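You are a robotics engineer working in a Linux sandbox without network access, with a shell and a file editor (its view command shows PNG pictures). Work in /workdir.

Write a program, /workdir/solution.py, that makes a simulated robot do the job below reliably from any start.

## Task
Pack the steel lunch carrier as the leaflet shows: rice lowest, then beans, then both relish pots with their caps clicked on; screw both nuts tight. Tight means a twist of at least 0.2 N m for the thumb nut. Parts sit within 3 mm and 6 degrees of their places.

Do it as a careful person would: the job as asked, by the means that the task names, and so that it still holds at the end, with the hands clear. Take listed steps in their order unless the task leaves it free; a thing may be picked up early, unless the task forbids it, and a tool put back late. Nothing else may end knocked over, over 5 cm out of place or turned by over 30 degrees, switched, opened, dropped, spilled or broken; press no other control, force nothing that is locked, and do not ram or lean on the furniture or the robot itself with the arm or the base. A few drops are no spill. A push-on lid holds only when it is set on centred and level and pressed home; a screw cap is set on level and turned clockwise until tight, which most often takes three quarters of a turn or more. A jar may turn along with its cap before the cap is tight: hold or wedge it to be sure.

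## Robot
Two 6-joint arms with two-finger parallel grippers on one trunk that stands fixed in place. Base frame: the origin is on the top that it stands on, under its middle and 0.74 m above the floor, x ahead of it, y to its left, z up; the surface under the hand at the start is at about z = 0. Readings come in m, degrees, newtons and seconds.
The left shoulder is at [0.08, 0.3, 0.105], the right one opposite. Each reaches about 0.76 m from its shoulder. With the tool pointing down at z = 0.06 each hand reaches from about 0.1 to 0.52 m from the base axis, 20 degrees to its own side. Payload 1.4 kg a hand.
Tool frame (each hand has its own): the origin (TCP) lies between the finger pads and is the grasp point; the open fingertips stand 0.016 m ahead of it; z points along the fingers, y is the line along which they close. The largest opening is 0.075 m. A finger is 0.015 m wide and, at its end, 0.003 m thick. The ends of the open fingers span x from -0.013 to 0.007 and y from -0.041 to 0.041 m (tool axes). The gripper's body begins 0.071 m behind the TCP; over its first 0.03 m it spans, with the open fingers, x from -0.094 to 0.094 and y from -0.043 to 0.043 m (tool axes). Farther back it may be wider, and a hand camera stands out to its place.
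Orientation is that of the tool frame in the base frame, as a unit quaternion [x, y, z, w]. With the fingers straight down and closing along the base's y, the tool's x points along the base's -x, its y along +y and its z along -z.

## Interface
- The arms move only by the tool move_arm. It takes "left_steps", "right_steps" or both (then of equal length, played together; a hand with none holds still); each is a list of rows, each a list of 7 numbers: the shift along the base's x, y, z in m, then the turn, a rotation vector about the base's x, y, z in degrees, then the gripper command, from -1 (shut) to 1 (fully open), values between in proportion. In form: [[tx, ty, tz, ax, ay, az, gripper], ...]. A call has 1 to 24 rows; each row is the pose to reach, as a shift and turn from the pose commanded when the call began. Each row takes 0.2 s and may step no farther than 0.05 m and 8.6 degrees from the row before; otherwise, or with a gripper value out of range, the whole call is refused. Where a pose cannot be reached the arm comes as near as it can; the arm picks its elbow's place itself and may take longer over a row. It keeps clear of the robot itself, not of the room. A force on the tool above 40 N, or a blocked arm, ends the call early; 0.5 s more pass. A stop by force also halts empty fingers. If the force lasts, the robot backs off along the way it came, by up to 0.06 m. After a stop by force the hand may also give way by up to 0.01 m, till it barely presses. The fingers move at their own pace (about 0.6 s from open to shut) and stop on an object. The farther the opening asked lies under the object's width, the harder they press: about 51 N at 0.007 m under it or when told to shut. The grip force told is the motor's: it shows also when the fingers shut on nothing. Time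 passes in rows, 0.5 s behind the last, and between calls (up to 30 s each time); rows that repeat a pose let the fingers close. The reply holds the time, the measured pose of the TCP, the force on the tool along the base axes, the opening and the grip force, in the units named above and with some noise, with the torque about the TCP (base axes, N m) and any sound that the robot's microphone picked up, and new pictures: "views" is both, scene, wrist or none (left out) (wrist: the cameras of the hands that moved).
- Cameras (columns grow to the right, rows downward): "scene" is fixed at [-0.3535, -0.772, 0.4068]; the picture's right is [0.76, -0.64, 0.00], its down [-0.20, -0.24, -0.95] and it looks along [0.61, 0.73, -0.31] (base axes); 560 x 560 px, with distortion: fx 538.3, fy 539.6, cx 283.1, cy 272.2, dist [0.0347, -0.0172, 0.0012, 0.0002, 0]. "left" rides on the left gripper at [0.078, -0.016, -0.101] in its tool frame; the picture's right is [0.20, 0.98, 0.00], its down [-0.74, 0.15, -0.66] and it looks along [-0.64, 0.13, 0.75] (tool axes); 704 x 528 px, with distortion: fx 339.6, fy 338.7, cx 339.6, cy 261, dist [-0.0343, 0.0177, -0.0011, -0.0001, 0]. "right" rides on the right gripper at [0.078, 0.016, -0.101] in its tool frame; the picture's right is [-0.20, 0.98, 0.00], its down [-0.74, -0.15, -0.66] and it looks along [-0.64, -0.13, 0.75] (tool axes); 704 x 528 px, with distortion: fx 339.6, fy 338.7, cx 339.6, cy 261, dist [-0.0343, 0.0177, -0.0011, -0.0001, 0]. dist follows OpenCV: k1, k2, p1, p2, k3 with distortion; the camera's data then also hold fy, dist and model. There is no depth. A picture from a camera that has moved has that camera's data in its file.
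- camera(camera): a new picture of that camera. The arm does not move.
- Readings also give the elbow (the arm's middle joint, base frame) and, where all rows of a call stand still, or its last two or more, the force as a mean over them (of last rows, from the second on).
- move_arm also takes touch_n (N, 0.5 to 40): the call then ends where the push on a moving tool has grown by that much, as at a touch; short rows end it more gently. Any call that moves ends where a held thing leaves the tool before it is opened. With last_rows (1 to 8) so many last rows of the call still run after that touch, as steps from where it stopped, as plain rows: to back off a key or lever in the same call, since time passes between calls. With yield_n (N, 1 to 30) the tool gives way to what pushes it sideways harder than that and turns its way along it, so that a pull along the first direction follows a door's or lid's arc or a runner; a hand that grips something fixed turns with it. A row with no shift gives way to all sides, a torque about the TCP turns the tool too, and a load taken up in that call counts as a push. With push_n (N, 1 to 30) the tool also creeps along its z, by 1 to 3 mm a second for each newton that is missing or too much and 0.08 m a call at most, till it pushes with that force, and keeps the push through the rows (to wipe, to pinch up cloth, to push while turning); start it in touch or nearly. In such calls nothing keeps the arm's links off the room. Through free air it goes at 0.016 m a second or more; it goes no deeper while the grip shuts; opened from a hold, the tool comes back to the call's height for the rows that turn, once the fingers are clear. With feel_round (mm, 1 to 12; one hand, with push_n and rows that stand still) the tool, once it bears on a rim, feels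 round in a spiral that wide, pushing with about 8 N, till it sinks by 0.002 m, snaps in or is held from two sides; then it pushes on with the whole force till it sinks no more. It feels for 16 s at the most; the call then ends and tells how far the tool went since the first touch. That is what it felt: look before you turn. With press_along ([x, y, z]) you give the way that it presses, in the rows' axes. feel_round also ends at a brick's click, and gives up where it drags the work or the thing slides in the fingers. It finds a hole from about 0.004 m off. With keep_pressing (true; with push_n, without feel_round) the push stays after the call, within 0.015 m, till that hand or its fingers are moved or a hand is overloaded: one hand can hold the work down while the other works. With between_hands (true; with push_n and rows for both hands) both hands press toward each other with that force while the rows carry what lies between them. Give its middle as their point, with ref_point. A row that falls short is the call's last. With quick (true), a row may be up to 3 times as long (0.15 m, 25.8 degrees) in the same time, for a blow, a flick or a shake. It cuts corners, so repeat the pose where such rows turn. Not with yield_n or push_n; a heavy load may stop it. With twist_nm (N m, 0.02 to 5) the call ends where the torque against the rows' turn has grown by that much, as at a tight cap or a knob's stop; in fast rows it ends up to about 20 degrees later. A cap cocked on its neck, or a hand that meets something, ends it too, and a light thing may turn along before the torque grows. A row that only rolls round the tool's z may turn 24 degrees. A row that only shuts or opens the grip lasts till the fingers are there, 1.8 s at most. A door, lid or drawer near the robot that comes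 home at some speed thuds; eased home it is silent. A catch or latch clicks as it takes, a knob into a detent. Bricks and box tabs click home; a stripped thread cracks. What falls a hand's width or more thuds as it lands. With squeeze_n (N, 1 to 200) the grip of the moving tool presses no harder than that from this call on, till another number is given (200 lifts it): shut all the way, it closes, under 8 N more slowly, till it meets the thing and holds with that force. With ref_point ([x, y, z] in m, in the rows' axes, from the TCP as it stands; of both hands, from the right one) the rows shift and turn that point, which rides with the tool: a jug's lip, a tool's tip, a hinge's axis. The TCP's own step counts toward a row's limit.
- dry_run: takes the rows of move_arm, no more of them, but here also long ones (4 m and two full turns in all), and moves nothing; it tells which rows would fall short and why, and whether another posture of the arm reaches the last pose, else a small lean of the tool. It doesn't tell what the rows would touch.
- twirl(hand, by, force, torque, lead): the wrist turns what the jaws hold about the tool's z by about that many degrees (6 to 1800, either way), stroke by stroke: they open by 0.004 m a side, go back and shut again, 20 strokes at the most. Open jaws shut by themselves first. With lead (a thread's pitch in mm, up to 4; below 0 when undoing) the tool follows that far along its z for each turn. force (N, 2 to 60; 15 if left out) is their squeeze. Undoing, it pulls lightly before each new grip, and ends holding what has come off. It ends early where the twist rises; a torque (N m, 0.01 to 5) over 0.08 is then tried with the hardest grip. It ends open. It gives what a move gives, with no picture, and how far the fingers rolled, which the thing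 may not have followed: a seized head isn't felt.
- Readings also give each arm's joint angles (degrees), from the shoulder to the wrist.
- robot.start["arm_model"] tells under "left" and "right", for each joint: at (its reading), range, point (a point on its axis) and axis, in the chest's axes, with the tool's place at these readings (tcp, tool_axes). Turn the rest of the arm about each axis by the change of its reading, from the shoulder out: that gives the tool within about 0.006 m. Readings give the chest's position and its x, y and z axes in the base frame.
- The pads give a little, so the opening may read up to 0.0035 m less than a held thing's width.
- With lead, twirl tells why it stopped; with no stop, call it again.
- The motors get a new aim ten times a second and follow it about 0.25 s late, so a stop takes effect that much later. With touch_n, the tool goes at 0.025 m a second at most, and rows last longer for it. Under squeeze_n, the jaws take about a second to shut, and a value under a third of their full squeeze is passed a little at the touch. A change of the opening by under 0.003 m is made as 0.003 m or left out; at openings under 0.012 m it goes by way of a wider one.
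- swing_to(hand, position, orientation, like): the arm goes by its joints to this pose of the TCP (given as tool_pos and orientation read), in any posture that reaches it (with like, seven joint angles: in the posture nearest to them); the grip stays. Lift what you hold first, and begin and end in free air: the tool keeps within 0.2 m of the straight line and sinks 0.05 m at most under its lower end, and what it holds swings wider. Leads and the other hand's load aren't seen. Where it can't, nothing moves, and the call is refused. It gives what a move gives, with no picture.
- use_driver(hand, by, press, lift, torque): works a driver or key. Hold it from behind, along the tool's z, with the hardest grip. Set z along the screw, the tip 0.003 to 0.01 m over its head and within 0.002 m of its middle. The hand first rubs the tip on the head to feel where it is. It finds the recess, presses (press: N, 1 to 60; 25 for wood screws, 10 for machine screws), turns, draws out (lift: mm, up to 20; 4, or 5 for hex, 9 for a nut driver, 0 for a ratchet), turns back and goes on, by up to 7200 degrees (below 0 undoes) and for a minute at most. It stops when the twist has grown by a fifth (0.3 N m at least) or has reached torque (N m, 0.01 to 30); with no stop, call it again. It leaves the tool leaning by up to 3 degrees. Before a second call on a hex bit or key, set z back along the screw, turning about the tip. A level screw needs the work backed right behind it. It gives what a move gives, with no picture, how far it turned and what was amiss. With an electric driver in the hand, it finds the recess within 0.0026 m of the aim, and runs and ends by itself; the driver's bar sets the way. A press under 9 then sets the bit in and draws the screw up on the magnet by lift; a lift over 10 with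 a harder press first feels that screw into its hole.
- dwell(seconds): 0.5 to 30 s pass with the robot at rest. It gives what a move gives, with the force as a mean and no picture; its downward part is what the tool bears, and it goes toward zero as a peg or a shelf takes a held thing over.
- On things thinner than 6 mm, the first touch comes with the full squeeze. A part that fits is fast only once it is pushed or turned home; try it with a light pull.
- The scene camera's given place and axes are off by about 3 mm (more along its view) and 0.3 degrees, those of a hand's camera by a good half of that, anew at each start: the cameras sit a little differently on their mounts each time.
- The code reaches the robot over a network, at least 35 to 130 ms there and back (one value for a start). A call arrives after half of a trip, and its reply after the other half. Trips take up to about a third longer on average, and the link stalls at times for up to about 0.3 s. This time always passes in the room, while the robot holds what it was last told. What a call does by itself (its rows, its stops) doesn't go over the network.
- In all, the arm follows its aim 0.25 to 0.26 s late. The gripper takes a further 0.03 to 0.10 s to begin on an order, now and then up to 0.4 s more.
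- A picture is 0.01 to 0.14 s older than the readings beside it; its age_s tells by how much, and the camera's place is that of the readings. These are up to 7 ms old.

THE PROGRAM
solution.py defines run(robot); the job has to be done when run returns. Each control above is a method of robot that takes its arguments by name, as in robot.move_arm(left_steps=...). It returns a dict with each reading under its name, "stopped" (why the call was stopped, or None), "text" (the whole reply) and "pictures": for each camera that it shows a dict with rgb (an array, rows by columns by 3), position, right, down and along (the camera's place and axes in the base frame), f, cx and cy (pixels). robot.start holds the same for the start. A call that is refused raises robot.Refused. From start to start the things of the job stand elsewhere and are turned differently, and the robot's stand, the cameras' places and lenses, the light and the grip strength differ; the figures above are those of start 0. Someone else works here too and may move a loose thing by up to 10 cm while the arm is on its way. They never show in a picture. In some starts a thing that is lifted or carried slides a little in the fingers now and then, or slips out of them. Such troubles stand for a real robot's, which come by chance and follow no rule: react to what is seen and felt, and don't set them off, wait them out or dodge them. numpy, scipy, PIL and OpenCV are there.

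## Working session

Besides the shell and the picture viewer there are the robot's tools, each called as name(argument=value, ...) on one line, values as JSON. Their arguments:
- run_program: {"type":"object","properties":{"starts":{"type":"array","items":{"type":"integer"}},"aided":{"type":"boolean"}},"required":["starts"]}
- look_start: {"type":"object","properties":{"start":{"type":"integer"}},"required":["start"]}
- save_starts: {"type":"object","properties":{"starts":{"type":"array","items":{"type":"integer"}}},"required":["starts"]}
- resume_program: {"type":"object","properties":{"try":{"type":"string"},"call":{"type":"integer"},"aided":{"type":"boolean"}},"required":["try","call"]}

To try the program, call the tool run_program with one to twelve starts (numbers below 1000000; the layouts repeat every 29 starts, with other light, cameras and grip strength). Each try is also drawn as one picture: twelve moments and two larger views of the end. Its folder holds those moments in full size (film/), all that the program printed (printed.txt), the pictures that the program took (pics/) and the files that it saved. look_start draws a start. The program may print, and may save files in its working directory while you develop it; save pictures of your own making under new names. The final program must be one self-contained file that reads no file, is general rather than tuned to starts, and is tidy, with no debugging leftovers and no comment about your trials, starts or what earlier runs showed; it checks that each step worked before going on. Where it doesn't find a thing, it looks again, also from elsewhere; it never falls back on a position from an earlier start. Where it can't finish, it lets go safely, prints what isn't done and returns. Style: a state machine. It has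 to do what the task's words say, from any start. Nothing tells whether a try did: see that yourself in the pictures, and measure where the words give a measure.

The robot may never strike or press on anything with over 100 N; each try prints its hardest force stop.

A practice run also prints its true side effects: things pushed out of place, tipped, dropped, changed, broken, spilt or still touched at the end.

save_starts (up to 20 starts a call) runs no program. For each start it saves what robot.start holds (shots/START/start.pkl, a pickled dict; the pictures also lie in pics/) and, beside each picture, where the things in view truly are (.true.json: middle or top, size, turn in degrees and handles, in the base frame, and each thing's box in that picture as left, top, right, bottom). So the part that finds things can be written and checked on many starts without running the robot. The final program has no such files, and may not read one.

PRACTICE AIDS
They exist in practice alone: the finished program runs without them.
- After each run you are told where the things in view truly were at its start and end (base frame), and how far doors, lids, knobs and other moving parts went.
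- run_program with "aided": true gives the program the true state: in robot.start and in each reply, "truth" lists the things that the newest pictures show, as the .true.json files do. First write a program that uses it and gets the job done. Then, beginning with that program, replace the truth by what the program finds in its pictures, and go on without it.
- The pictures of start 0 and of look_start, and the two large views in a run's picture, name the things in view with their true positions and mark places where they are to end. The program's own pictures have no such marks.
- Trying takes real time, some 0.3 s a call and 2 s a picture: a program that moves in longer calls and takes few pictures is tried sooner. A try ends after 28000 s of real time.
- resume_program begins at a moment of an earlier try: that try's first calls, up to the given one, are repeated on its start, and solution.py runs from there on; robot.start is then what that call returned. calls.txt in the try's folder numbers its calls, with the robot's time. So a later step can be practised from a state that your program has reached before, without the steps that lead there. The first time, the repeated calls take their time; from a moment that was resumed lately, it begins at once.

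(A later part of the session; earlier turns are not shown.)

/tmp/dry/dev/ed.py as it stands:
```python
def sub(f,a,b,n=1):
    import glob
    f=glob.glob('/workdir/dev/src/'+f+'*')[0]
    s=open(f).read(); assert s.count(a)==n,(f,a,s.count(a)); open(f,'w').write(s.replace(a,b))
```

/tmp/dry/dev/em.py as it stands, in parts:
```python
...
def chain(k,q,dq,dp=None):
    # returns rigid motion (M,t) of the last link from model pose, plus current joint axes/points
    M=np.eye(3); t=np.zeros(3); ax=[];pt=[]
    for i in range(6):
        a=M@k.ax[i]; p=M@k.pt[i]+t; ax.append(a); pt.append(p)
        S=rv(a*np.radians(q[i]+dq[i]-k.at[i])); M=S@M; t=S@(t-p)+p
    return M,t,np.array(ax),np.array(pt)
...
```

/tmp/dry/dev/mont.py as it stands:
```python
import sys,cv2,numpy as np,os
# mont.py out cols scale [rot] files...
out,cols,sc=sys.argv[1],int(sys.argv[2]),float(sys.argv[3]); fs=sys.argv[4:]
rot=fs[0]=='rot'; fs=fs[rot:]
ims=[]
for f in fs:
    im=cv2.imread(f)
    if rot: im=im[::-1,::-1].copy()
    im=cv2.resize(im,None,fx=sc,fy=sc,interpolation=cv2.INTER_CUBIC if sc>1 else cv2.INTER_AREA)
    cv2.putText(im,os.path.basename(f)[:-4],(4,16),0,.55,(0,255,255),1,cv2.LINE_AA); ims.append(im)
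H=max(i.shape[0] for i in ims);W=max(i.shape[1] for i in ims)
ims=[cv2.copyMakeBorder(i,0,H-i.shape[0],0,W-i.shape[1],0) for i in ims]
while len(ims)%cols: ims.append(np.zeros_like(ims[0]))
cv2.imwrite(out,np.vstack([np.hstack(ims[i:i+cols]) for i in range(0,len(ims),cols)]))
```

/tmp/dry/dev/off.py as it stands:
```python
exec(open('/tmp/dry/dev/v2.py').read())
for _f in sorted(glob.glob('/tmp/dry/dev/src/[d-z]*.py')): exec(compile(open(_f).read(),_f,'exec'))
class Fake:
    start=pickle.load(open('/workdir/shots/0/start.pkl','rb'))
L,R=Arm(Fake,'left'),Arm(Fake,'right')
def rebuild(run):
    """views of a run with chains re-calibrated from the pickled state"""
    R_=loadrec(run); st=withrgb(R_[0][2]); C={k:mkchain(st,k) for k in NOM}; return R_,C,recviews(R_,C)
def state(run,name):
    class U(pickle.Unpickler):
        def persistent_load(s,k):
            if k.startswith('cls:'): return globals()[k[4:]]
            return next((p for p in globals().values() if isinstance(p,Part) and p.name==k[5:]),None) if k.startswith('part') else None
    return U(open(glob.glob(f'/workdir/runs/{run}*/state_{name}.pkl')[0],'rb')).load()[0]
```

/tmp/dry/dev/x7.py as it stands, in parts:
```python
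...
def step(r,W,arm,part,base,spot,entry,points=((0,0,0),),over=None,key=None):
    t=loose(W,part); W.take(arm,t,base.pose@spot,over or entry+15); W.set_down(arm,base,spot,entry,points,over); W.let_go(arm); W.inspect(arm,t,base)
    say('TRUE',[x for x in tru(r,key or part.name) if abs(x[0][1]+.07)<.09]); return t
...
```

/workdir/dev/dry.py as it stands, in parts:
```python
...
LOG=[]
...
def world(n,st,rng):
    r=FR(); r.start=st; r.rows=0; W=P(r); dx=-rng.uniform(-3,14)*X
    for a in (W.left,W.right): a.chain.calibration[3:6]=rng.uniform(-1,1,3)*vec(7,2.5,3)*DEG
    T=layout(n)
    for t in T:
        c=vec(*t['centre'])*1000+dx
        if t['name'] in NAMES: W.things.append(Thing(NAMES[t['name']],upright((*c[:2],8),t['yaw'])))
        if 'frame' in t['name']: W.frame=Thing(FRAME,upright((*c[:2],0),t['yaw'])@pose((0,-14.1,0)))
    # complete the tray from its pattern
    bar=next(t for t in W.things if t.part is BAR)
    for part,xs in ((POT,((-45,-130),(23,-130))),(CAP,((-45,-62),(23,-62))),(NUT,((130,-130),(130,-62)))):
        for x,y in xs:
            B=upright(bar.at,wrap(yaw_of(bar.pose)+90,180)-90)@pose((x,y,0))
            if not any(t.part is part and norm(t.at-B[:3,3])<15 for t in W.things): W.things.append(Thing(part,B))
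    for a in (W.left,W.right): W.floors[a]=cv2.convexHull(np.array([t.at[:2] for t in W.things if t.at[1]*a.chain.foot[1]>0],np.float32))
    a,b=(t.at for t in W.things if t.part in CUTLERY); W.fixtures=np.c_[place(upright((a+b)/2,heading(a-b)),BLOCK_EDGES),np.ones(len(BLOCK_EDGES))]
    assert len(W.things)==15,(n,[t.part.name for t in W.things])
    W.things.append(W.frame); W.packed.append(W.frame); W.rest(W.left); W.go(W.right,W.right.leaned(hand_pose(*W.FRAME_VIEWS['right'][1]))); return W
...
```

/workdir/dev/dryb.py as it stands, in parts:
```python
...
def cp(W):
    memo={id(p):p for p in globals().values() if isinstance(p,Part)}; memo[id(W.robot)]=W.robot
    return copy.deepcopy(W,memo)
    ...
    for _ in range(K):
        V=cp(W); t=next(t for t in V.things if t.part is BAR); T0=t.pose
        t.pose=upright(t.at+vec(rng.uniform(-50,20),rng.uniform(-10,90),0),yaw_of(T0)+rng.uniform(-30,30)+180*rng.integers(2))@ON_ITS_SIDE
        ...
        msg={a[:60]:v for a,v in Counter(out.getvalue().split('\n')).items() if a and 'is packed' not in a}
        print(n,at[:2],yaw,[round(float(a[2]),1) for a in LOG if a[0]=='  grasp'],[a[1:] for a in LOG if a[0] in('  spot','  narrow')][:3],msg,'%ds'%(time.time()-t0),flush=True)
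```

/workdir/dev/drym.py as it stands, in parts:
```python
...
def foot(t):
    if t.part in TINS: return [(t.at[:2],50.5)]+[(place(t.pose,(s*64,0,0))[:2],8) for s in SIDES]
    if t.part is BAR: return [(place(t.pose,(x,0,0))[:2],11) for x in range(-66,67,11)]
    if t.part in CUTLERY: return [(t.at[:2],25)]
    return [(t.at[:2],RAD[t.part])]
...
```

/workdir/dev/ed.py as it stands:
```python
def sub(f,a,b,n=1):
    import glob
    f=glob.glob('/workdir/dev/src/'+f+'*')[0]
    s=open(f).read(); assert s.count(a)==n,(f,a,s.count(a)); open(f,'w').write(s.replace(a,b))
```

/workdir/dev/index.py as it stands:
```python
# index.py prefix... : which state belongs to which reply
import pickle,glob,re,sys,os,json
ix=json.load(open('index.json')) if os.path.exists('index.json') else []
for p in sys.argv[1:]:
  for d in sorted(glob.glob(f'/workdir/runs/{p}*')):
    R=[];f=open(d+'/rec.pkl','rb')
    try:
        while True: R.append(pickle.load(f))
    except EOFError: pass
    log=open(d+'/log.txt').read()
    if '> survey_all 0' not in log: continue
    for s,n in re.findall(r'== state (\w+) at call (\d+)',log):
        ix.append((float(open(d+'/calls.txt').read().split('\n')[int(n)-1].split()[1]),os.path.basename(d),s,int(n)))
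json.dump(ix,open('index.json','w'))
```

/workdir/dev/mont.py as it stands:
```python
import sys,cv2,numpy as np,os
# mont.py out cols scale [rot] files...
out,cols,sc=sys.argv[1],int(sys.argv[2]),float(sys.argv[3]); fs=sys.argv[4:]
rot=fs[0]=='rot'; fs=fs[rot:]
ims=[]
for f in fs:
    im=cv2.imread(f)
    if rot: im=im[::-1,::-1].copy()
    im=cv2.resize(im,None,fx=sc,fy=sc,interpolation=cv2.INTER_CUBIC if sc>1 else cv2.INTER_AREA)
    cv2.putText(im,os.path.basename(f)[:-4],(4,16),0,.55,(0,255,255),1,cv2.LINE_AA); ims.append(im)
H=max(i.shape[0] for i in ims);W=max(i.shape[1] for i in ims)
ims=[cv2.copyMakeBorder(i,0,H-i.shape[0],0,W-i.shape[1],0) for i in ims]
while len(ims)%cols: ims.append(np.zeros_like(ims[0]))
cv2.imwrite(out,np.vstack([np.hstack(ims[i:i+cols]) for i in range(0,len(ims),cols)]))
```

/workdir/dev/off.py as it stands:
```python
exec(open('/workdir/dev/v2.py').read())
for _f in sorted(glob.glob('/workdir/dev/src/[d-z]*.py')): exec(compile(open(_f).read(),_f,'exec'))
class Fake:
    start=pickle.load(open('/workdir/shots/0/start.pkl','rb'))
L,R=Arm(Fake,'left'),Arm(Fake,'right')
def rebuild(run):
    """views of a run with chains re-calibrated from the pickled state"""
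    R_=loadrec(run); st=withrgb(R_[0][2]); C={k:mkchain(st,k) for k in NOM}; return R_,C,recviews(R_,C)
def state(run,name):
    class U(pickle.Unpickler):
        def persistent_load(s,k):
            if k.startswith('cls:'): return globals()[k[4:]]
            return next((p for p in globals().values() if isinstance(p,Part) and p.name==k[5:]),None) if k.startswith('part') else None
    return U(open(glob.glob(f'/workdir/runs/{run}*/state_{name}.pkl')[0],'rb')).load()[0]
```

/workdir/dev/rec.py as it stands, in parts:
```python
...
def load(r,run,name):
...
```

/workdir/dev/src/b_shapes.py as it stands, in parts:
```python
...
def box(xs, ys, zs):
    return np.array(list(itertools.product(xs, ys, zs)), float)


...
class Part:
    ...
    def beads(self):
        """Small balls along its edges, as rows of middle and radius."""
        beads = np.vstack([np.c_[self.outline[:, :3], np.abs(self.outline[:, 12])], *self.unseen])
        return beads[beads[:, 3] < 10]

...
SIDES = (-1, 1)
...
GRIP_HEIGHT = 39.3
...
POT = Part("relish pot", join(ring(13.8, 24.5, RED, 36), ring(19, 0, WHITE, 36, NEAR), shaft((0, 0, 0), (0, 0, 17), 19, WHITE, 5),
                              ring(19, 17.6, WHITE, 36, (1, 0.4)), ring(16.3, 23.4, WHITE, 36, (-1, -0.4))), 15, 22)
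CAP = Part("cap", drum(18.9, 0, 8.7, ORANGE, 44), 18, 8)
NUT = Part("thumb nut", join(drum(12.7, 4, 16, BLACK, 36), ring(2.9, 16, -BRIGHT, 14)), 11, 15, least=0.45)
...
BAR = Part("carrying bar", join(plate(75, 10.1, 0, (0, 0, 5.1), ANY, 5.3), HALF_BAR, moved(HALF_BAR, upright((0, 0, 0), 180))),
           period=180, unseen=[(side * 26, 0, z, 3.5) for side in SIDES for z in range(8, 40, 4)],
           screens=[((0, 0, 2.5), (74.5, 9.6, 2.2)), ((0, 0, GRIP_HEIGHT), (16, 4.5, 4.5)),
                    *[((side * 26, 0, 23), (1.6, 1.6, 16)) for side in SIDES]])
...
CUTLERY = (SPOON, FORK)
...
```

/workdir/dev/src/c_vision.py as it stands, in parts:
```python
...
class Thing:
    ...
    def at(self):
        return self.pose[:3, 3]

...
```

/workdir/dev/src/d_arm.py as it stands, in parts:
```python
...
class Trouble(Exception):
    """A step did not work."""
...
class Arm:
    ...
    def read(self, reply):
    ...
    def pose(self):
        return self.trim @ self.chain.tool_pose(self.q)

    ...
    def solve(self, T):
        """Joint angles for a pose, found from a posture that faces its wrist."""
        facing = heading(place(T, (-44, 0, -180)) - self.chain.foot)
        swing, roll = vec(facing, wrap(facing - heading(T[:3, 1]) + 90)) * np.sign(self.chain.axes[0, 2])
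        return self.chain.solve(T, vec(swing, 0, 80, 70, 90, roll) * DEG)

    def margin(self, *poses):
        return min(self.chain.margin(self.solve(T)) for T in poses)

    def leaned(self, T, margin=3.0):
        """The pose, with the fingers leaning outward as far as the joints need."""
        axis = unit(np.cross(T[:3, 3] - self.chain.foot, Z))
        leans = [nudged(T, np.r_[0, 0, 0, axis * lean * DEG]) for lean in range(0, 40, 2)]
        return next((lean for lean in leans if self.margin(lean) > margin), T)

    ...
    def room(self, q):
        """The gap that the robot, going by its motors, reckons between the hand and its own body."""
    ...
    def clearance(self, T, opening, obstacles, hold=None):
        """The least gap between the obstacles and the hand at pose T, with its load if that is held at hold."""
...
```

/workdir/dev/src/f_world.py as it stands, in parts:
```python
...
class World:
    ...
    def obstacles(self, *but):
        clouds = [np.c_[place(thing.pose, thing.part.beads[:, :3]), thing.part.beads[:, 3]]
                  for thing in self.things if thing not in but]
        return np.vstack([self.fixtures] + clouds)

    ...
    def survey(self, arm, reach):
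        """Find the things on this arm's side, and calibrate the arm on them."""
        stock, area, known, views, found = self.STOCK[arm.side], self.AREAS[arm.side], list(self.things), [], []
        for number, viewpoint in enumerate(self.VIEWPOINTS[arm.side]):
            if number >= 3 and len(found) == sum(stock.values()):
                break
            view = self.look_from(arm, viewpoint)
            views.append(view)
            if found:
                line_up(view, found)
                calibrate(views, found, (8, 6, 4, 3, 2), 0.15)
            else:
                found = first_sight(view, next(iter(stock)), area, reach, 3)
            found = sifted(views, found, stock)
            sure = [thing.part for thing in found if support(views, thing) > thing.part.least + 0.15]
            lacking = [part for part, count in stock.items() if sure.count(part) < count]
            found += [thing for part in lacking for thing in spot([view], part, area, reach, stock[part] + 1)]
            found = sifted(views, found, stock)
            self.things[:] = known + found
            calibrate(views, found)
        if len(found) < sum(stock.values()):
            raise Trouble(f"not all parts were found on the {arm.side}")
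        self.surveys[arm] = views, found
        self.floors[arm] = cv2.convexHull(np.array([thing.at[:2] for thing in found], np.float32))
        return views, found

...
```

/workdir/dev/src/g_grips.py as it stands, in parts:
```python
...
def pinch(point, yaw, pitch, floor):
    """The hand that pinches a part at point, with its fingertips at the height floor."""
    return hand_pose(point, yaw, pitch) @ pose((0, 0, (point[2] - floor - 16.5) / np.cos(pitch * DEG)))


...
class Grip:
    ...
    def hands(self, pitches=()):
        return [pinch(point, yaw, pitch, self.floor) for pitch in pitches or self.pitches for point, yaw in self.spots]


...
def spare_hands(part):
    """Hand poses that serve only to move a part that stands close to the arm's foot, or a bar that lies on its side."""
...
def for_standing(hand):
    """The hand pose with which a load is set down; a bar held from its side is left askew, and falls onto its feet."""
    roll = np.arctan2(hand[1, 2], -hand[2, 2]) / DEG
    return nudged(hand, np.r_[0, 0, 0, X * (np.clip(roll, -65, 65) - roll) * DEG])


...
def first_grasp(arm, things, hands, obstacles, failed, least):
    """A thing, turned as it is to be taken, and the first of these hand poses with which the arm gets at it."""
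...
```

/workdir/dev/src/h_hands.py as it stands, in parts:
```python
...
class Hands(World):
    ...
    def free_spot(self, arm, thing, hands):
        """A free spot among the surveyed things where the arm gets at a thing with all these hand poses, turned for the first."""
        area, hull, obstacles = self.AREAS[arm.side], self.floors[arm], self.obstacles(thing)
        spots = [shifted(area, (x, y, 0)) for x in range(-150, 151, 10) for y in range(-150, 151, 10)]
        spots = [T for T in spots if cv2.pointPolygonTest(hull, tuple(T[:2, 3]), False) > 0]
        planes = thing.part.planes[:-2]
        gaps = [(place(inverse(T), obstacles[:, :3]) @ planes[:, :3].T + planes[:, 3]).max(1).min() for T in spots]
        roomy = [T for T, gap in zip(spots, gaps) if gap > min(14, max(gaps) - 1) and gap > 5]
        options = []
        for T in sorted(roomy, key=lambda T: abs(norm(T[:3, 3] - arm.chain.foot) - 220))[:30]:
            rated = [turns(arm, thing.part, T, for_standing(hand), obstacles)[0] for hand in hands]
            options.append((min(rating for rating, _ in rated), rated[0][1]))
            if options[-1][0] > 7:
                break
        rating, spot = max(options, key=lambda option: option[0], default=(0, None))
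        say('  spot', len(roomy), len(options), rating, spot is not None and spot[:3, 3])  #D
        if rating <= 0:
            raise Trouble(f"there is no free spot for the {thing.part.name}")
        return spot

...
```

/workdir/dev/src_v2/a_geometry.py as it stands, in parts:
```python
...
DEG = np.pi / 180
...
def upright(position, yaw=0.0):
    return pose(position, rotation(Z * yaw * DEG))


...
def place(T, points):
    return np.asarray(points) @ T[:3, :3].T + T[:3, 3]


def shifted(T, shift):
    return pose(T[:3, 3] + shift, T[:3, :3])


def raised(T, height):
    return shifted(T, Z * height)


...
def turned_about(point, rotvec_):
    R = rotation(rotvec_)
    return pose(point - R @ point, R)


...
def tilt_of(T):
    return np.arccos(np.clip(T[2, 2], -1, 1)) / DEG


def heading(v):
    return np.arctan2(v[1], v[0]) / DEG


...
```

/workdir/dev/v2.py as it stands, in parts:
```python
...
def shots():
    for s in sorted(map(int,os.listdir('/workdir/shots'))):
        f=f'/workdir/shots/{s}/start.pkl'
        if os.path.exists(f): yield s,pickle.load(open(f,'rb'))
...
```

```bash
cd /workdir/dev && python3 - <<'E'
from ed import sub
sub('h_','''        area, hull, obstacles = self.AREAS[arm.side], self.floors[arm], self.obstacles(thing)
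        spots = [shifted(area, (x, y, 0)) for x in range(-150, 151, 10) for y in range(-150, 151, 10)]
        spots = [T for T in spots if cv2.pointPolygonTest(hull, tuple(T[:2, 3]), False) > 0]
''','''        obstacles, grid = self.obstacles(thing), self.AREAS[arm.side][:3, 3] + box(range(-150, 151, 10), range(-150, 151, 10), (0,))
        spots = [upright(point, heading(point - arm.chain.foot)) for point in grid
                 if cv2.pointPolygonTest(self.floors[arm], tuple(point[:2]), False) > 0]
''')
E
timeout 550 python3 dryb.py 0 1 2 | cut -c1-260
```

```text
0 [ 279. -246.] -62 [6.3, 6.3, 6.3, 6.3, 6.3, 6.3, 6.3, 6.3, 6.3, 6.3, 6.3, 6.3, 6.3, 6.3, 6.3, 6.3, 6.3, 6.3, 6.3, 6.3, 6.3] [(120, 30, np.float64(-0.06535974860295884), array([ 260., -280.,    8.])), (120, 30, np.float64(-0.06535974860295884), array([ 260., 
0 [ 228. -214.] 64 [8.8, 8.8, 8.8, 8.8, 8.8, 8.8, 8.8, 8.8, 8.8, 8.8, 8.8, 8.8, 8.8, 8.8, 8.8, 8.8, 8.8, 8.8, 8.8, 8.8, 8.8] [(120, 30, np.float64(-0.06535974860295884), array([ 260., -280.,    8.])), (120, 30, np.float64(-0.06535974860295884), array([ 260., -
0 [ 279. -282.] -66 [6.9, 6.9, 6.9, 6.9, 6.9, 6.9, 6.9, 6.9, 6.9, 6.9, 6.9, 6.9, 6.9, 6.9, 6.9, 6.9, 6.9, 6.9, 6.9, 6.9, 6.9] [(120, 30, np.float64(-4.425083838513748), array([ 280., -320.,    8.])), (120, 30, np.float64(-4.425083838513748), array([ 280., -320
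0 [ 249. -258.] 64 [8.8, 8.8, 8.8, 8.8, 8.8, 8.8, 8.8, 8.8, 8.8, 8.8, 8.8, 8.8, 8.8, 8.8, 8.8, 8.8, 8.8, 8.8, 8.8, 8.8, 8.8] [(120, 30, np.float64(-0.06535974860295884), array([ 260., -280.,    8.])), (120, 30, np.float64(-0.06535974860295884), array([ 260., -
1 [ 263. -221.] 62 [8.8, 8.8, 8.8, 8.8, 8.8, 8.8, 8.8, 8.8, 8.8, 8.8, 8.8, 8.8, 8.8, 8.8, 8.8, 8.8, 8.8, 8.8, 8.8, 8.8, 8.8] [(125, 30, -inf, array([ 280., -300.,    8.])), (125, 30, -inf, array([ 280., -300.,    8.])), (125, 30, -inf, array([ 280., -300.,    
1 [ 272. -243.] 107 [8.6, 8.6, 8.6, 8.6, 8.6, 8.6, 8.6, 8.6, 8.6, 8.6, 8.6, 8.6, 8.6, 8.6, 8.6, 8.6, 8.6, 8.6, 8.6, 8.6, 8.6] [(125, 30, -inf, array([ 280., -300.,    8.])), (125, 30, -inf, array([ 280., -300.,    8.])), (125, 30, -inf, array([ 280., -300.,   
1 [ 256. -231.] -112 [-0.9, -0.9, -0.9, -0.9, -0.9, -0.9, -0.9, -0.9, -0.9, -0.9, -0.9, -0.9, -0.9, -0.9, -0.9, -0.9, -0.9, -0.9, -0.9, -0.9, -0.9] [(125, 30, -inf, array([ 280., -300.,    8.])), (125, 30, -inf, array([ 280., -300.,    8.])), (125, 30, -inf, a
1 [ 249. -250.] -75 [6.3, 6.3, 6.3, 6.3, 6.3, 6.3, 6.3, 6.3, 6.3, 6.3, 6.3, 6.3, 6.3, 6.3, 6.3, 6.3, 6.3, 6.3, 6.3, 6.3, 6.3] [(125, 30, np.float64(-2.276992187854933), array([ 280., -300.,    8.])), (125, 30, np.float64(-2.276992187854933), array([ 280., -300
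2 [ 242. -249.] -81 [4.8, 4.8, 4.8, 4.8, 4.8, 4.8, 4.8, 4.8, 4.8, 4.8, 4.8, 4.8, 4.8, 4.8, 4.8, 4.8, 4.8, 4.8, 4.8, 4.8, 4.8] [(129, 30, np.float64(-5.4290359160840405), array([ 250., -280.,    8.])), (129, 30, np.float64(-5.4290359160840405), array([ 250., -2
2 [ 249. -233.] 100 [8.7, 8.7, 8.7, 8.7, 8.7, 8.7, 8.7, 8.7, 8.7, 8.7, 8.7, 8.7, 8.7, 8.7, 8.7, 8.7, 8.7, 8.7, 8.7, 8.7, 8.7] [(129, 30, np.float64(-3.172079926340357), array([ 260., -280.,    8.])), (129, 30, np.float64(-3.172079926340357), array([ 260., -280
2 [ 268. -213.] 118 [8.7, 8.7, 8.7, 8.7, 8.7, 8.7, 8.7, 8.7, 8.7, 8.7, 8.7, 8.7, 8.7, 8.7, 8.7, 8.7, 8.7, 8.7, 8.7, 8.7, 8.7] [(129, 30, -inf, array([ 280., -300.,    8.])), (129, 30, -inf, array([ 280., -300.,    8.])), (129, 30, -inf, array([ 280., -300.,   
2 [ 266. -257.] 81 [8.7, 8.7, 8.7, 8.7, 8.7, 8.7, 8.7, 8.7, 8.7, 8.7, 8.7, 8.7, 8.7, 8.7, 8.7, 8.7, 8.7, 8.7, 8.7, 8.7, 8.7] [(129, 30, np.float64(-3.172079926340357), array([ 260., -280.,    8.])), (129, 30, np.float64(-3.172079926340357), array([ 260., -280.
```

```bash
cd /workdir/dev && python3 - <<'E'
from ed import sub
sub('h_','''        spots = [upright(point, heading(point - arm.chain.foot)) for point in grid
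''','''        yaws = (0, -30, 30) if thing.part.period else (0,)
        spots = [upright(point, heading(point - arm.chain.foot) + yaw) for point in grid for yaw in yaws
''')
sub('h_','- 220))[:30]:','- 220))[:30 * len(yaws)]:')
s=open('dryb.py').read()
s=s.replace("[round(float(a[2]),1) for a in LOG if a[0]=='  grasp'],[a[1:] for a in LOG if a[0] in('  spot','  narrow')][:3]","[round(float(a[2]),1) for a in LOG if a[0]=='  grasp'][:3],[(a[2],round(float(a[3]),1),*a[4][:2].tolist()) for a in LOG if a[0]=='  spot'][:2],[a[1][0] for a in LOG if a[0]=='  narrow']")
open('dryb.py','w').write(s)
E
timeout 550 python3 dryb.py 0 1 2 | cut -c1-260
```

```text
0 [ 279. -246.] -62 [6.3, 8.9] [(90, 4.3, 280.0, -320.0)] [] {} 6s
0 [ 228. -214.] 64 [8.8, 8.9] [(90, 4.3, 280.0, -320.0)] [] {} 6s
0 [ 279. -282.] -66 [6.9, 6.9, 6.9] [(90, -0.2, 230.0, -370.0), (90, -0.2, 230.0, -370.0)] [] {'carrying bar: there is no free spot for the carrying bar': 21, 'Not done: carrying bar': 1} 40s
0 [ 249. -258.] 64 [8.8, 8.9] [(90, 4.3, 280.0, -320.0)] [] {} 6s
1 [ 263. -221.] 62 [8.8, 8.8, 8.8] [(90, -5.4, 240.0, -270.0), (90, -5.4, 240.0, -270.0)] [] {'carrying bar: there is no free spot for the carrying bar': 21, 'Not done: carrying bar': 1} 43s
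1 [ 272. -243.] 107 [8.6, 8.6, 8.6] [(90, -5.4, 240.0, -270.0), (90, -5.4, 240.0, -270.0)] [] {'carrying bar: there is no free spot for the carrying bar': 21, 'Not done: carrying bar': 1} 39s
1 [ 256. -231.] -112 [-0.9, -0.9, -0.9] [(90, -4.9, 270.0, -280.0), (90, -4.9, 270.0, -280.0)] [] {'carrying bar: there is no free spot for the carrying bar': 21, 'Not done: carrying bar': 1} 36s
1 [ 249. -250.] -75 [6.3] [(90, 2.6, 260.0, -320.0)] [] {'carrying bar: the right arm cannot reach there': 1, 'carrying bar: the carrying bar cannot be gripped': 20, 'carrying bar: the right arm has no free way there': 1, 'Not done: carrying bar': 1} 13s
2 [ 242. -249.] -81 [4.8, 4.8, 4.8] [(90, -4.5, 260.0, -250.0), (90, -4.5, 260.0, -250.0)] [] {'carrying bar: there is no free spot for the carrying bar': 21, 'Not done: carrying bar': 1} 44s
2 [ 249. -233.] 100 [8.7, 7.8] [(90, 0.9, 270.0, -320.0)] [] {} 10s
2 [ 268. -213.] 118 [8.7, 8.7, 8.7] [(90, -inf, 280.0, -300.0), (90, -inf, 280.0, -300.0)] [] {'carrying bar: there is no free spot for the carrying bar': 21, 'Not done: carrying bar': 1} 38s
2 [ 266. -257.] 81 [8.7, 7.8] [(90, 0.9, 270.0, -320.0)] [] {} 6s
```

```bash
cd /workdir/dev && cat > t8.py <<'E'
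LIB=1
exec(open('/workdir/dev/dry.py').read())
S=dict(shots())
for n in (0,1,2):
    W=world(n,S[n],np.random.default_rng(n)); arm=W.right
    print(n,arm.chain.calibration[3:6]/DEG,[(t.part.name[:5],*t.at[:2].round().tolist()) for t in W.things if t.at[1]<0 and t.part not in (POT,CAP)])
    W.things=[t for t in W.things if t.part not in (POT,CAP,BAR)]; ob=W.obstacles()
    for side in SIDES:
        h=turned_about(Z*GRIP_HEIGHT,X*side*65*DEG)@pinch(Z*GRIP_HEIGHT,0,0,GRIP_HEIGHT-4)
        for y in (-260,-300,-340,-380):
            row=[]
            for x in range(230,351,30):
                best=(-99,)
                for yaw in range(-60,61,15):
                    T=upright((x,y,12),yaw)@h; q=arm.solve(T)
                    if q is None: continue
                    m=(arm.chain.margin(q),.6*arm.room(q),1.5*arm.clearance(T,28,ob))
                    if min(m)>best[0]: best=(min(m),yaw,*m)
                row.append('%3d@%3d(%d,%d,%d)'%best)
            print(side,y,*row)
E
python3 t8.py; ls ../runs/049_start120/film | head -20
```

```text
0 [4.39 2.06 0.64] [('carry', 278.0, -290.0), ('spoon', 310.0, -379.0), ('fork', 312.0, -429.0), ('thumb', 152.0, -424.0), ('thumb', 220.0, -422.0), ('frame', 191.0, -81.0)]
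-1 -260  -6@-15(-6,53,-2)  -4@ 30(18,31,-4)  14@ 30(23,40,14)  27@ 30(27,45,30)  26@ 30(26,50,46)
-1 -300   5@  0(5,42,26)  15@ 15(15,34,35)  16@ 15(16,45,44)  25@ 30(25,33,52)  24@ 30(24,38,69)
-1 -340  12@  0(12,28,58)  21@ 15(25,21,24)  27@ 15(27,35,33)  24@ 15(26,42,24)  25@ 15(25,49,33)
-1 -380  16@  0(21,16,27)  19@  0(22,32,19)  -2@ 15(25,25,-2)  -3@  0(21,52,-3)  20@  0(20,62,22)
1 -260  -2@-15(22,-2,3)  -3@-45(17,-3,3)  -8@-45(18,-2,-8)  -9@ 15(-3,55,-9)  -8@ 15(-7,57,-8)
1 -300  -4@-15(13,9,-4)   0@-45(21,0,8)  -8@-60(13,-8,4) -10@ 15(-9,56,-10)  -1@-15(19,59,-1)
1 -340   6@-30(14,9,6)   7@-45(23,7,10)   3@-60(21,3,8) -15@ 15(-15,56,2)  -7@  0(-7,57,-5)
1 -380  11@-45(18,11,20)  21@-45(24,21,21)   4@-60(20,16,4)  -9@-60(21,16,-9)   0@-15(0,60,3)
1 [-2.63 -0.38  1.97] [('carry', 284.0, -266.0), ('spoon', 314.0, -356.0), ('fork', 314.0, -406.0), ('thumb', 154.0, -396.0), ('thumb', 222.0, -396.0), ('frame', 213.0, -73.0)]
-1 -260 -11@ 15(-1,30,-11)  -1@ 15(0,38,-1)  12@ 30(15,29,12)  20@ 30(20,42,23)  23@ 30(23,50,40)
-1 -300  -2@  0(-2,31,33)   7@ 15(7,22,16)   9@ 15(9,34,48)  22@ 30(22,32,28)  22@ 30(22,38,46)
-1 -340   5@  0(5,15,37)   8@ 15(18,10,8)  10@ 15(21,24,10)   1@  0(3,54,1)  18@ 15(23,49,18)
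-1 -380   3@  0(14,4,3)   3@ 15(23,3,19)  -1@ 30(22,5,-1)  -3@-15(-3,59,-1)  13@  0(13,62,17)
1 -260  -8@-15(14,-8,-3)  -5@-45(18,-5,5) -15@-45(19,-2,-15) -10@ 15(-10,44,-7) -13@-15(24,49,-13)
1 -300   0@-15(5,5,0)  -5@-45(23,-5,6)  -8@-60(13,-8,6) -14@  0(-4,43,-14)  -9@-15(12,50,-9)
1 -340   4@-30(7,4,21)   0@-45(25,0,21)   3@-60(23,3,10) -10@-60(24,3,-10)  -2@-15(1,49,-2)
1 -380   6@-45(10,6,16)  15@-45(17,15,25)  10@-60(23,16,10)  -9@-15(-7,45,-9)   3@-30(12,53,3)
2 [ 1.4   1.14 -1.87] [('carry', 289.0, -266.0), ('spoon', 319.0, -356.0), ('fork', 319.0, -406.0), ('thumb', 159.0, -396.0), ('thumb', 227.0, -396.0), ('frame', 200.0, -75.0)]
-1 -260  -6@ 15(2,39,-6)   3@ 15(3,47,3)  11@ 30(19,38,11)  21@ 30(24,45,21)  25@ 30(25,50,38)
-1 -300   7@ 15(9,21,7)  11@ 15(11,31,47)  21@ 30(25,25,21)  24@ 30(24,33,39)  23@ 30(23,38,43)
-1 -340   9@  0(9,25,45)  18@ 15(22,18,35)  16@ 30(23,16,16)   1@  0(7,60,1)  11@ 15(24,49,11)
-1 -380   3@  0(18,13,3)  10@ 15(24,10,20)   3@ 30(24,5,3)  -7@-15(0,70,-7)  11@  0(17,62,11)
1 -260  -5@-15(18,-5,-1)  -3@-45(18,-3,9) -11@-45(18,-2,-11)  -8@ 15(-6,48,-8) -10@ 15(-10,50,-4)
1 -300   1@-15(9,6,1)  -1@-45(22,-1,6)  -8@-60(13,-8,11) -13@ 15(-12,48,-13)  -8@  0(-2,52,-8)
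1 -340   6@-30(11,6,22)   4@-45(24,4,21)   3@-60(21,3,15) -10@-60(23,3,-10)  -6@-15(5,54,-6)
1 -380   8@-45(14,8,15)  18@-45(21,18,24)  15@-60(21,16,15) -10@-15(-3,49,-10)   0@-30(16,58,0)
00_0s.png
01_66s.png
02_103s.png
03_180s.png
04_250s.png
05_394s.png
06_556s.png
07_822s.png
08_968s.png
09_1195s.png
10_1397s.png
11_1669s.png
```

```bash
cd /workdir/dev && python3 - <<'E'
from ed import sub
sub('h_','yaws = (0, -30, 30) if thing.part.period else (0,)','yaws = (0, -15, 15, -30, 30, -45, 45) if thing.part.period else (0,)')
sub('a_','import copy\n','import contextlib\nimport copy\n')
sub('g_','''    """Hand poses that serve only to move a part that stands close to the arm's foot, or a bar that lies on its side."""
''','''    """Sets of hand poses that serve only to move a part that stands close to the arm's foot, or a bar that lies on its side."""
''')
sub('g_','''        return hands + [turned_about(Z * GRIP_HEIGHT, X * side * 88 * DEG) @ pinch(Z * GRIP_HEIGHT, 0, pitch, GRIP_HEIGHT - 4)
                        for pitch in (0, 12, -12, 24) for side in SIDES]
    return hands + [shifted(hand, 4 * X) for hand in hands if part in (POT, CAP, NUT)]
''','''        shallow = [pinch(Z * GRIP_HEIGHT, 0, pitch, GRIP_HEIGHT - 4) for pitch in (0, 12, -12, 24)]
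        return [hands] + [[turned_about(Z * GRIP_HEIGHT, X * side * 88 * DEG) @ hand for hand in shallow] for side in SIDES]
    return [hands + [shifted(hand, 4 * X) for hand in hands if part in (POT, CAP, NUT)]]
''')
sub('i_','''        ways = [(things, hands)] + [([thing], spare_hands(step.part)) for thing in nearest_first if hands and step.part not in CUTLERY]
        for least, (choice, poses) in itertools.product((2.5, -2), ways):
            grasp = first_grasp(arm, choice, poses, self.obstacles, self.failed, least)
            if grasp:
                self.aside = None if poses is hands else self.free_spot(arm, grasp[0], (grasp[1], hands[0]))
                step.thing, self.hand = grasp
                return self.pick
''','''        spares = spare_hands(step.part) if hands and step.part not in CUTLERY else []
        ways = [(things, hands)] + [([thing], poses) for thing in nearest_first for poses in spares]
        for least, (choice, poses) in itertools.product((2.5, -2), ways):
            with contextlib.suppress(Trouble):
                thing, hand = first_grasp(arm, choice, poses, self.obstacles, self.failed, least)
                self.aside = None if poses is hands else self.free_spot(arm, thing, (hand, hands[0]))
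                step.thing, self.hand = thing, hand
                return self.pick
''')
sub('g_','''            return thing, hand
    return None
''','''            return thing, hand
    raise Trouble("no grip gets at it")
''')
E
timeout 580 python3 dryb.py 0 1 2 | cut -c1-260
```

```text
0 [ 279. -246.] -62 [6.3, 8.9] [(9, 8.8, 280.0, -310.0)] [] {} 5s
0 [ 228. -214.] 64 [8.8, 8.9] [(9, 8.8, 280.0, -310.0)] [] {} 4s
0 [ 279. -282.] -66 [6.4, 8.9] [(210, 4.7, 280.0, -300.0)] [] {} 8s
0 [ 249. -258.] 64 [8.8, 8.9] [(9, 8.8, 280.0, -310.0)] [] {} 4s
1 [ 263. -221.] 62 [8.8, 8.8, 1.5] [(210, -1.0, 280.0, -310.0), (210, -1.0, 280.0, -310.0)] [] {} 17s
1 [ 272. -243.] 107 [8.6, 8.2, 8.6] [(210, -1.0, 280.0, -310.0), (210, -4.7, 250.0, -290.0)] [] {'carrying bar: the carrying bar cannot be gripped': 21, 'Not done: carrying bar': 1} 315s
1 [ 256. -231.] -112 [-0.9, -0.9, -0.9] [(210, -3.3, 270.0, -300.0), (210, -3.3, 270.0, -300.0)] [] {'carrying bar: the carrying bar cannot be gripped': 21, 'Not done: carrying bar': 1} 85s
1 [ 249. -250.] -75 [6.3] [(210, 2.6, 260.0, -320.0)] [] {'carrying bar: the right arm cannot reach there': 1, 'carrying bar: the carrying bar cannot be gripped': 20, 'carrying bar: the right arm has no free way there': 1, 'Not done: carrying bar': 1} 17s
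```

```bash
cd /workdir/dev && cat > t9.py <<'E'
LIB=1
exec(open('/workdir/dev/dry.py').read())
S=dict(shots())
n=1
W=world(n,S[n],np.random.default_rng(n)); arm=W.right
print([(t.part.name[:5],*t.at[:2].round().tolist()) for t in W.things if t.at[1]<0]); print(W.floors[arm].reshape(-1,2))
E
python3 t9.py; grep -n 'def free_spot' -A24 src/h_hands.py; ps aux | grep dryb | head -3
```

```text
[('relis', 154.0, -289.0), ('carry', 284.0, -266.0), ('spoon', 314.0, -356.0), ('fork', 314.0, -406.0), ('cap', 222.0, -221.0), ('thumb', 154.0, -396.0), ('cap', 222.0, -289.0), ('thumb', 222.0, -396.0), ('relis', 154.0, -221.0), ('frame', 213.0, -73.0)]
[[ 314.3 -356. ]
 [ 284.3 -266. ]
 [ 222.3 -221. ]
 [ 154.3 -221. ]
 [ 154.3 -396. ]
 [ 314.3 -406. ]]
164:    def free_spot(self, arm, thing, hands):
165-        """A free spot among the surveyed things where the arm gets at a thing with all these hand poses, turned for the first."""
166-        obstacles, grid = self.obstacles(thing), self.AREAS[arm.side][:3, 3] + box(range(-150, 151, 10), range(-150, 151, 10), (0,))
167-        yaws = (0, -15, 15, -30, 30, -45, 45) if thing.part.period else (0,)
168-        spots = [upright(point, heading(point - arm.chain.foot) + yaw) for point in grid for yaw in yaws
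169-                 if cv2.pointPolygonTest(self.floors[arm], tuple(point[:2]), False) > 0]
170-        planes = thing.part.planes[:-2]
171-        gaps = [(place(inverse(T), obstacles[:, :3]) @ planes[:, :3].T + planes[:, 3]).max(1).min() for T in spots]
172-        roomy = [T for T, gap in zip(spots, gaps) if gap > min(14, max(gaps) - 1) and gap > 5]
173-        options = []
174-        for T in sorted(roomy, key=lambda T: abs(norm(T[:3, 3] - arm.chain.foot) - 220))[:30 * len(yaws)]:
175-            rated = [turns(arm, thing.part, T, for_standing(hand), obstacles)[0] for hand in hands]
176-            options.append((min(rating for rating, _ in rated), rated[0][1]))
177-            if options[-1][0] > 7:
178-                break
179-        rating, spot = max(options, key=lambda option: option[0], default=(0, None))
180-        say('  spot', len(roomy), len(options), rating, spot is not None and spot[:3, 3])  #D
181-        if rating <= 0:
182-            raise Trouble(f"there is no free spot for the {thing.part.name}")
183-        return spot
184-
185-    def looks(self, arm, point, viewpoints=()):
186-        """Pictures of a point from above, each from another side, and then from these viewpoints."""
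187-        goals = []
188-        for turn in np.roll((0, 35, -35), -self.searches):
agent    14714  0.0  0.0   4320  2692 ?        S    14:39   0:00 grep dryb
```

```bash
cd /workdir/dev && python3 - <<'E'
from ed import sub
sub('f_','''        self.floors[arm] = cv2.convexHull(np.array([thing.at[:2] for thing in found], np.float32))
''','''        self.floors[arm] = cv2.convexHull(np.vstack([place(t.pose, t.part.beads[:, :3])[:, :2] for t in found]).astype(np.float32))
''')
sub('h_','if cv2.pointPolygonTest(self.floors[arm], tuple(point[:2]), False) > 0]','if cv2.pointPolygonTest(self.floors[arm], tuple(point[:2]), True) > thing.part.radius]')
sub('g_','side * 88 * DEG','side * 85 * DEG')
sub('g_','np.clip(roll, -65, 65)','np.clip(roll, -60, 60)')
s=open('dry.py').read()
s=s.replace("np.array([t.at[:2] for t in W.things if t.at[1]*a.chain.foot[1]>0],np.float32)","np.vstack([place(t.pose,t.part.beads[:,:3])[:,:2] for t in W.things if t.at[1]*a.chain.foot[1]>0]).astype(np.float32)")
open('dry.py','w').write(s)
s=open('dryb.py').read()
s=s.replace("V=cp(W);","V=cp(W); V.MOST_TROUBLES=2;")
s=s.replace("        print(n,at[:2]","        if msg and os.environ.get('DBG'): print(*[a for a in LOG if a[0] in ('>','TROUBLE')][:14])\n        print(n,at[:2]")
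open('dryb.py','w').write(s)
E
(DBG=1 timeout 560 python3 dryb.py 1 3 5 > /tmp/b1.txt 2>&1 &  DBG=1 timeout 560 python3 dryb.py 2 4 6 > /tmp/b2.txt 2>&1; wait); cut -c1-300 /tmp/b1.txt /tmp/b2.txt
```

```text
('>', 'next_step', 123) ('>', 'start_over', 123) ('>', 'choose', 124) ('TROUBLE', Trouble('the carrying bar cannot be gripped'), 124) ('>', 'start_over', 124) ('>', 'choose', 124) ('TROUBLE', Trouble('the carrying bar cannot be gripped'), 124) ('>', 'start_over', 124) ('>', 'choose', 124) ('TROUBLE'
1 [ 263. -221.] 62 [8.8, 8.8, 8.8] [(210, -0.2, 290.0, -300.0), (210, -0.2, 290.0, -300.0)] [] {'carrying bar: the carrying bar cannot be gripped': 3, 'Not done: carrying bar': 1} 35s
('>', 'next_step', 125) ('>', 'start_over', 125) ('>', 'choose', 126) ('>', 'pick', 126) ('>', 'put_aside', 129) ('TROUBLE', Trouble('the right arm was stopped on its way'), 133) ('>', 'start_over', 133) ('>', 'choose', 133) ('TROUBLE', Trouble('the carrying bar cannot be gripped'), 133) ('>', 'star
1 [ 272. -243.] 107 [8.6, 7.7] [(210, -0.2, 290.0, -300.0), (210, 4.5, 260.0, -200.0)] [np.float64(2.0)] {'carrying bar: the right arm was stopped on its way': 1, 'carrying bar: the carrying bar cannot be gripped': 2, 'Not done: carrying bar': 1} 21s
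('>', 'next_step', 134) ('>', 'start_over', 134) ('>', 'choose', 135) ('>', 'pick', 135) ('>', 'put_aside', 138) ('TROUBLE', Trouble('the right arm was stopped on its way'), 142) ('>', 'start_over', 142) ('>', 'choose', 142) ('TROUBLE', Trouble('the carrying bar cannot be gripped'), 142) ('>', 'star
1 [ 256. -231.] -112 [-1.2] [(210, 3.8, 260.0, -200.0)] [] {'carrying bar: the right arm was stopped on its way': 1, 'carrying bar: the carrying bar cannot be gripped': 2, 'carrying bar: the right arm has no free way there': 1, 'Not done: carrying bar': 1} 12s
1 [ 249. -250.] -75 [4.4, 8.9, 8.8] [(210, 1.5, 270.0, -310.0), (9, 8.8, 280.0, -290.0)] [] {} 12s
('>', 'next_step', 123) ('>', 'start_over', 123) ('>', 'choose', 124) ('TROUBLE', Trouble('the carrying bar cannot be gripped'), 124) ('>', 'start_over', 124) ('>', 'choose', 124) ('TROUBLE', Trouble('the carrying bar cannot be gripped'), 124) ('>', 'start_over', 124) ('>', 'choose', 124) ('TROUBLE'
3 [ 255. -210.] -114 [] [] [] {'carrying bar: the carrying bar cannot be gripped': 3, 'Not done: carrying bar': 1} 0s
3 [ 280. -240.] -86 [6.4, 8.9, 8.8] [(165, 8.9, 290.0, -300.0), (5, 8.8, 280.0, -300.0)] [] {} 12s
('>', 'next_step', 154) ('>', 'start_over', 154) ('>', 'choose', 155) ('TROUBLE', Trouble('the carrying bar cannot be gripped'), 155) ('>', 'start_over', 155) ('>', 'choose', 155) ('TROUBLE', Trouble('the carrying bar cannot be gripped'), 155) ('>', 'start_over', 155) ('>', 'choose', 155) ('TROUBLE'
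3 [ 295. -187.] -104 [] [] [] {'carrying bar: the carrying bar cannot be gripped': 3, 'Not done: carrying bar': 1} 0s
3 [ 292. -254.] 59 [8.8, 8.9, 8.8] [(165, 8.9, 290.0, -300.0), (5, 8.8, 280.0, -300.0)] [] {} 10s
('>', 'next_step', 131) ('>', 'start_over', 131) ('>', 'choose', 132) ('TROUBLE', Trouble('the carrying bar cannot be gripped'), 132) ('>', 'start_over', 132) ('>', 'choose', 132) ('TROUBLE', Trouble('the carrying bar cannot be gripped'), 132) ('>', 'start_over', 132) ('>', 'choose', 132) ('TROUBLE'
5 [ 232. -271.] -60 [1.5, 1.5, 1.5] [(210, -3.7, 270.0, -320.0), (210, -3.7, 270.0, -320.0)] [] {'carrying bar: the carrying bar cannot be gripped': 3, 'Not done: carrying bar': 1} 13s
5 [ 246. -233.] 118 [4.4, 4.0, 8.8] [(210, -2.5, 290.0, -300.0), (210, 2.9, 260.0, -400.0)] [] {} 15s
5 [ 292. -192.] 84 [8.7, 8.5, 8.8] [(210, -5.5, 290.0, -310.0), (210, 2.9, 260.0, -400.0)] [] {} 15s
('>', 'next_step', 175) ('>', 'start_over', 175) ('>', 'choose', 176) ('TROUBLE', Trouble('the carrying bar cannot be gripped'), 176) ('>', 'start_over', 176) ('>', 'choose', 176) ('TROUBLE', Trouble('the carrying bar cannot be gripped'), 176) ('>', 'start_over', 176) ('>', 'choose', 176) ('TROUBLE'
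5 [ 277. -270.] -87 [6.0, 6.5, 6.0] [(210, -5.5, 290.0, -310.0), (210, -2.0, 270.0, -210.0)] [] {'carrying bar: the carrying bar cannot be gripped': 3, 'Not done: carrying bar': 1} 48s
2 [ 242. -249.] -81 [2.5, 8.9] [(64, 8.9, 260.0, -200.0)] [] {} 9s
2 [ 249. -233.] 100 [8.7, 9.0] [(210, 4.2, 280.0, -300.0)] [] {} 9s
2 [ 268. -213.] 118 [8.4, 9.0] [(160, 7.2, 290.0, -290.0)] [] {} 9s
2 [ 266. -257.] 81 [7.2, 9.0] [(160, 7.2, 290.0, -290.0)] [] {} 9s
('>', 'next_step', 123) ('>', 'start_over', 123) ('>', 'choose', 124) ('TROUBLE', Trouble('the carrying bar cannot be gripped'), 124) ('>', 'start_over', 124) ('>', 'choose', 124) ('TROUBLE', Trouble('the carrying bar cannot be gripped'), 124) ('>', 'start_over', 124) ('>', 'choose', 124) ('TROUBLE'
4 [ 239. -189.] -87 [] [] [] {'carrying bar: the carrying bar cannot be gripped': 3, 'Not done: carrying bar': 1} 1s
4 [ 260. -233.] 107 [8.6, 8.9] [(12, 7.3, 280.0, -290.0)] [] {} 5s
4 [ 296. -239.] 118 [8.6, 8.9] [(12, 7.3, 280.0, -290.0)] [] {} 6s
4 [ 239. -215.] 102 [8.7, 8.9] [(12, 7.3, 280.0, -290.0)] [] {} 5s
6 [ 261. -236.] 64 [8.8, 8.9] [(3, 8.3, 280.0, -300.0)] [] {} 4s
6 [ 297. -303.] -64 [4.6, 8.9] [(2, 8.8, 280.0, -300.0)] [] {} 4s
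6 [ 296. -225.] -120 [5.1, 9.0] [(76, 8.9, 260.0, -220.0)] [] {} 7s
6 [ 297. -261.] -85 [8.6, 8.9] [(3, 8.3, 280.0, -300.0)] [] {} 5s
```

```bash
cd /workdir/dev && python3 - <<'E'
from ed import sub
sub('g_','''def ease(arm, grip, T, obstacles, heights):
    """How far a hand pose, raised to these heights, keeps from the joints' limits, the robot's body and the obstacles."""
    least = 9.0
    for height in heights:
        q = arm.solve(raised(T, height))
''','''def withdrawn(T, height):
    """A hand pose raised by this height; a hand that lies low is drawn back instead."""
    return raised(T, height) if tilt_of(T) > 125 else T @ pose(-Z * 1.4 * height)


def ease(arm, grip, T, obstacles, heights):
    """How far a hand pose, withdrawn to these heights, keeps from the joints' limits, the robot's body and the obstacles."""
    least = 9.0
    for above in (withdrawn(T, height) for height in heights):
        q = arm.solve(above)
''')
sub('g_','gaps = [arm.clearance(raised(T, height), opening, obstacles) for','gaps = [arm.clearance(above, opening, obstacles) for')
sub('h_','arm.leaned(raised(arm.pose, 25) if tilt_of(arm.pose) > 125 else arm.pose @ pose(-Z * 40), 1)','arm.leaned(withdrawn(arm.pose, 25), 1)')
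sub('h_','''"""Ease off, open, and rise clear of what was held; a hand that lies low draws back instead."""''','''"""Ease off, open, and get clear of what was held."""''')
sub('g_','return tilt_of(T) > 120 and','return tilt_of(T) > 125 and')
E
(timeout 280 python3 dryb.py 1 5 > /tmp/b1.txt 2>&1 &  timeout 280 python3 dryb.py 2 6 7 8 > /tmp/b2.txt 2>&1; wait); cut -c1-250 /tmp/b1.txt /tmp/b2.txt; python3 index.py 049 >/dev/null; grep -H -E '== state s10 ' ../runs/049*/log.txt
```

```text
1 [ 263. -221.] 62 [8.8, 8.8, 8.8] [(210, -7.5, 290.0, -310.0), (210, -7.5, 290.0, -310.0)] [] {'carrying bar: the carrying bar cannot be gripped': 3, 'Not done: carrying bar': 1} 36s
1 [ 272. -243.] 107 [8.6, 7.7, 8.6] [(210, -7.5, 290.0, -310.0), (210, -5.5, 280.0, -230.0)] [] {'carrying bar: the carrying bar cannot be gripped': 3, 'Not done: carrying bar': 1} 63s
1 [ 256. -231.] -112 [-1.2, -1.2, -1.2] [(210, -8.2, 270.0, -200.0), (210, -8.2, 270.0, -200.0)] [] {'carrying bar: the carrying bar cannot be gripped': 3, 'Not done: carrying bar': 1} 15s
1 [ 249. -250.] -75 [4.4, 3.3, 4.4] [(210, -2.0, 280.0, -300.0), (210, -8.2, 270.0, -200.0)] [] {'carrying bar: the carrying bar cannot be gripped': 3, 'Not done: carrying bar': 1} 61s
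2 [ 242. -249.] -81 [2.5, 2.2, 2.5] [(210, -4.2, 270.0, -280.0), (210, -2.9, 270.0, -300.0)] [] {'carrying bar: the carrying bar cannot be gripped': 3, 'Not done: carrying bar': 1} 54s
2 [ 249. -233.] 100 [8.7, 8.6, 8.7] [(210, -4.2, 290.0, -290.0), (210, -2.6, 250.0, -200.0)] [] {'carrying bar: the carrying bar cannot be gripped': 3, 'Not done: carrying bar': 1} 67s
2 [ 268. -213.] 118 [8.4, 9.0] [(210, 0.1, 290.0, -300.0)] [] {} 10s
2 [ 266. -257.] 81 [7.2, 9.0] [(210, 0.1, 290.0, -300.0)] [] {} 10s
6 [ 261. -236.] 64 [8.8, 8.9] [(22, 8.8, 280.0, -320.0)] [] {} 5s
6 [ 297. -303.] -64 [4.6, 8.9] [(210, 1.1, 290.0, -320.0)] [] {} 9s
6 [ 296. -225.] -120 [5.1, 3.7] [(210, 2.5, 270.0, -320.0)] [] {} 9s
6 [ 297. -261.] -85 [8.6, 8.9] [(22, 8.8, 280.0, -320.0)] [] {} 6s
../runs/049_start115/log.txt:== state s10 at call 353
../runs/049_start116/log.txt:== state s10 at call 474
../runs/049_start117/log.txt:== state s10 at call 386
../runs/049_start118/log.txt:== state s10 at call 329
../runs/049_start119/log.txt:== state s10 at call 316
../runs/049_start120/log.txt:== state s10 at call 331
../runs/049_start121/log.txt:== state s10 at call 350
../runs/049_start123/log.txt:== state s10 at call 325
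../runs/049_start124/log.txt:== state s10 at call 365
../runs/049_start125/log.txt:== state s10 at call 338
```

```bash
cd /workdir/dev && python3 - <<'E'
import glob,json,collections,numpy as np
D=collections.defaultdict(list)
for f in glob.glob('/workdir/shots/*/**/*.true.json',recursive=True):
    d=json.load(open(f))
    for t in (d if isinstance(d,list) else d.get('things',d.get('truth'))):
        if t['centre'][1]<-0.12: D[t['name']].append(t['centre'][:2]+list(t.get('size',[0,0,0])))
for k,v in D.items():
    v=np.array(v)*1000; print(k,len(v),v.min(0).round(),v.max(0).round())
E
python3 mont.py /tmp/m.png 3 0.6 rot /workdir/runs/049_start120/pics/{026,030,034}_right.png  /workdir/runs/049_start115/pics/000_right.png /workdir/runs/049_start118/pics/000_right.png /workdir/runs/049_start123/pics/000_right.png
```

```text
relish pot 132 [ 154. -320.   38.   38.   24.] [ 215. -221.   38.   38.   24.]
carrying bar 84 [ 285. -294.  150.   20.   47.] [ 344. -266.  150.   20.   47.]
red lunch spoon 84 [ 318. -386.   30.   10.  141.] [ 375. -356.   30.   10.  141.]
blue lunch fork 84 [ 317. -436.   22.   10.  138.] [ 375. -406.   22.   10.  138.]
relish pot cap 162 [ 222. -317.   38.   38.   10.] [ 283. -221.   38.   38.   10.]
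thumb nut 162 [ 158. -427.   27.   27.   16.] [ 278. -396.   27.   27.   16.]
small green board 9 [ 245. -322.  250.  240.   38.] [ 300. -311.  250.  240.   38.]
```

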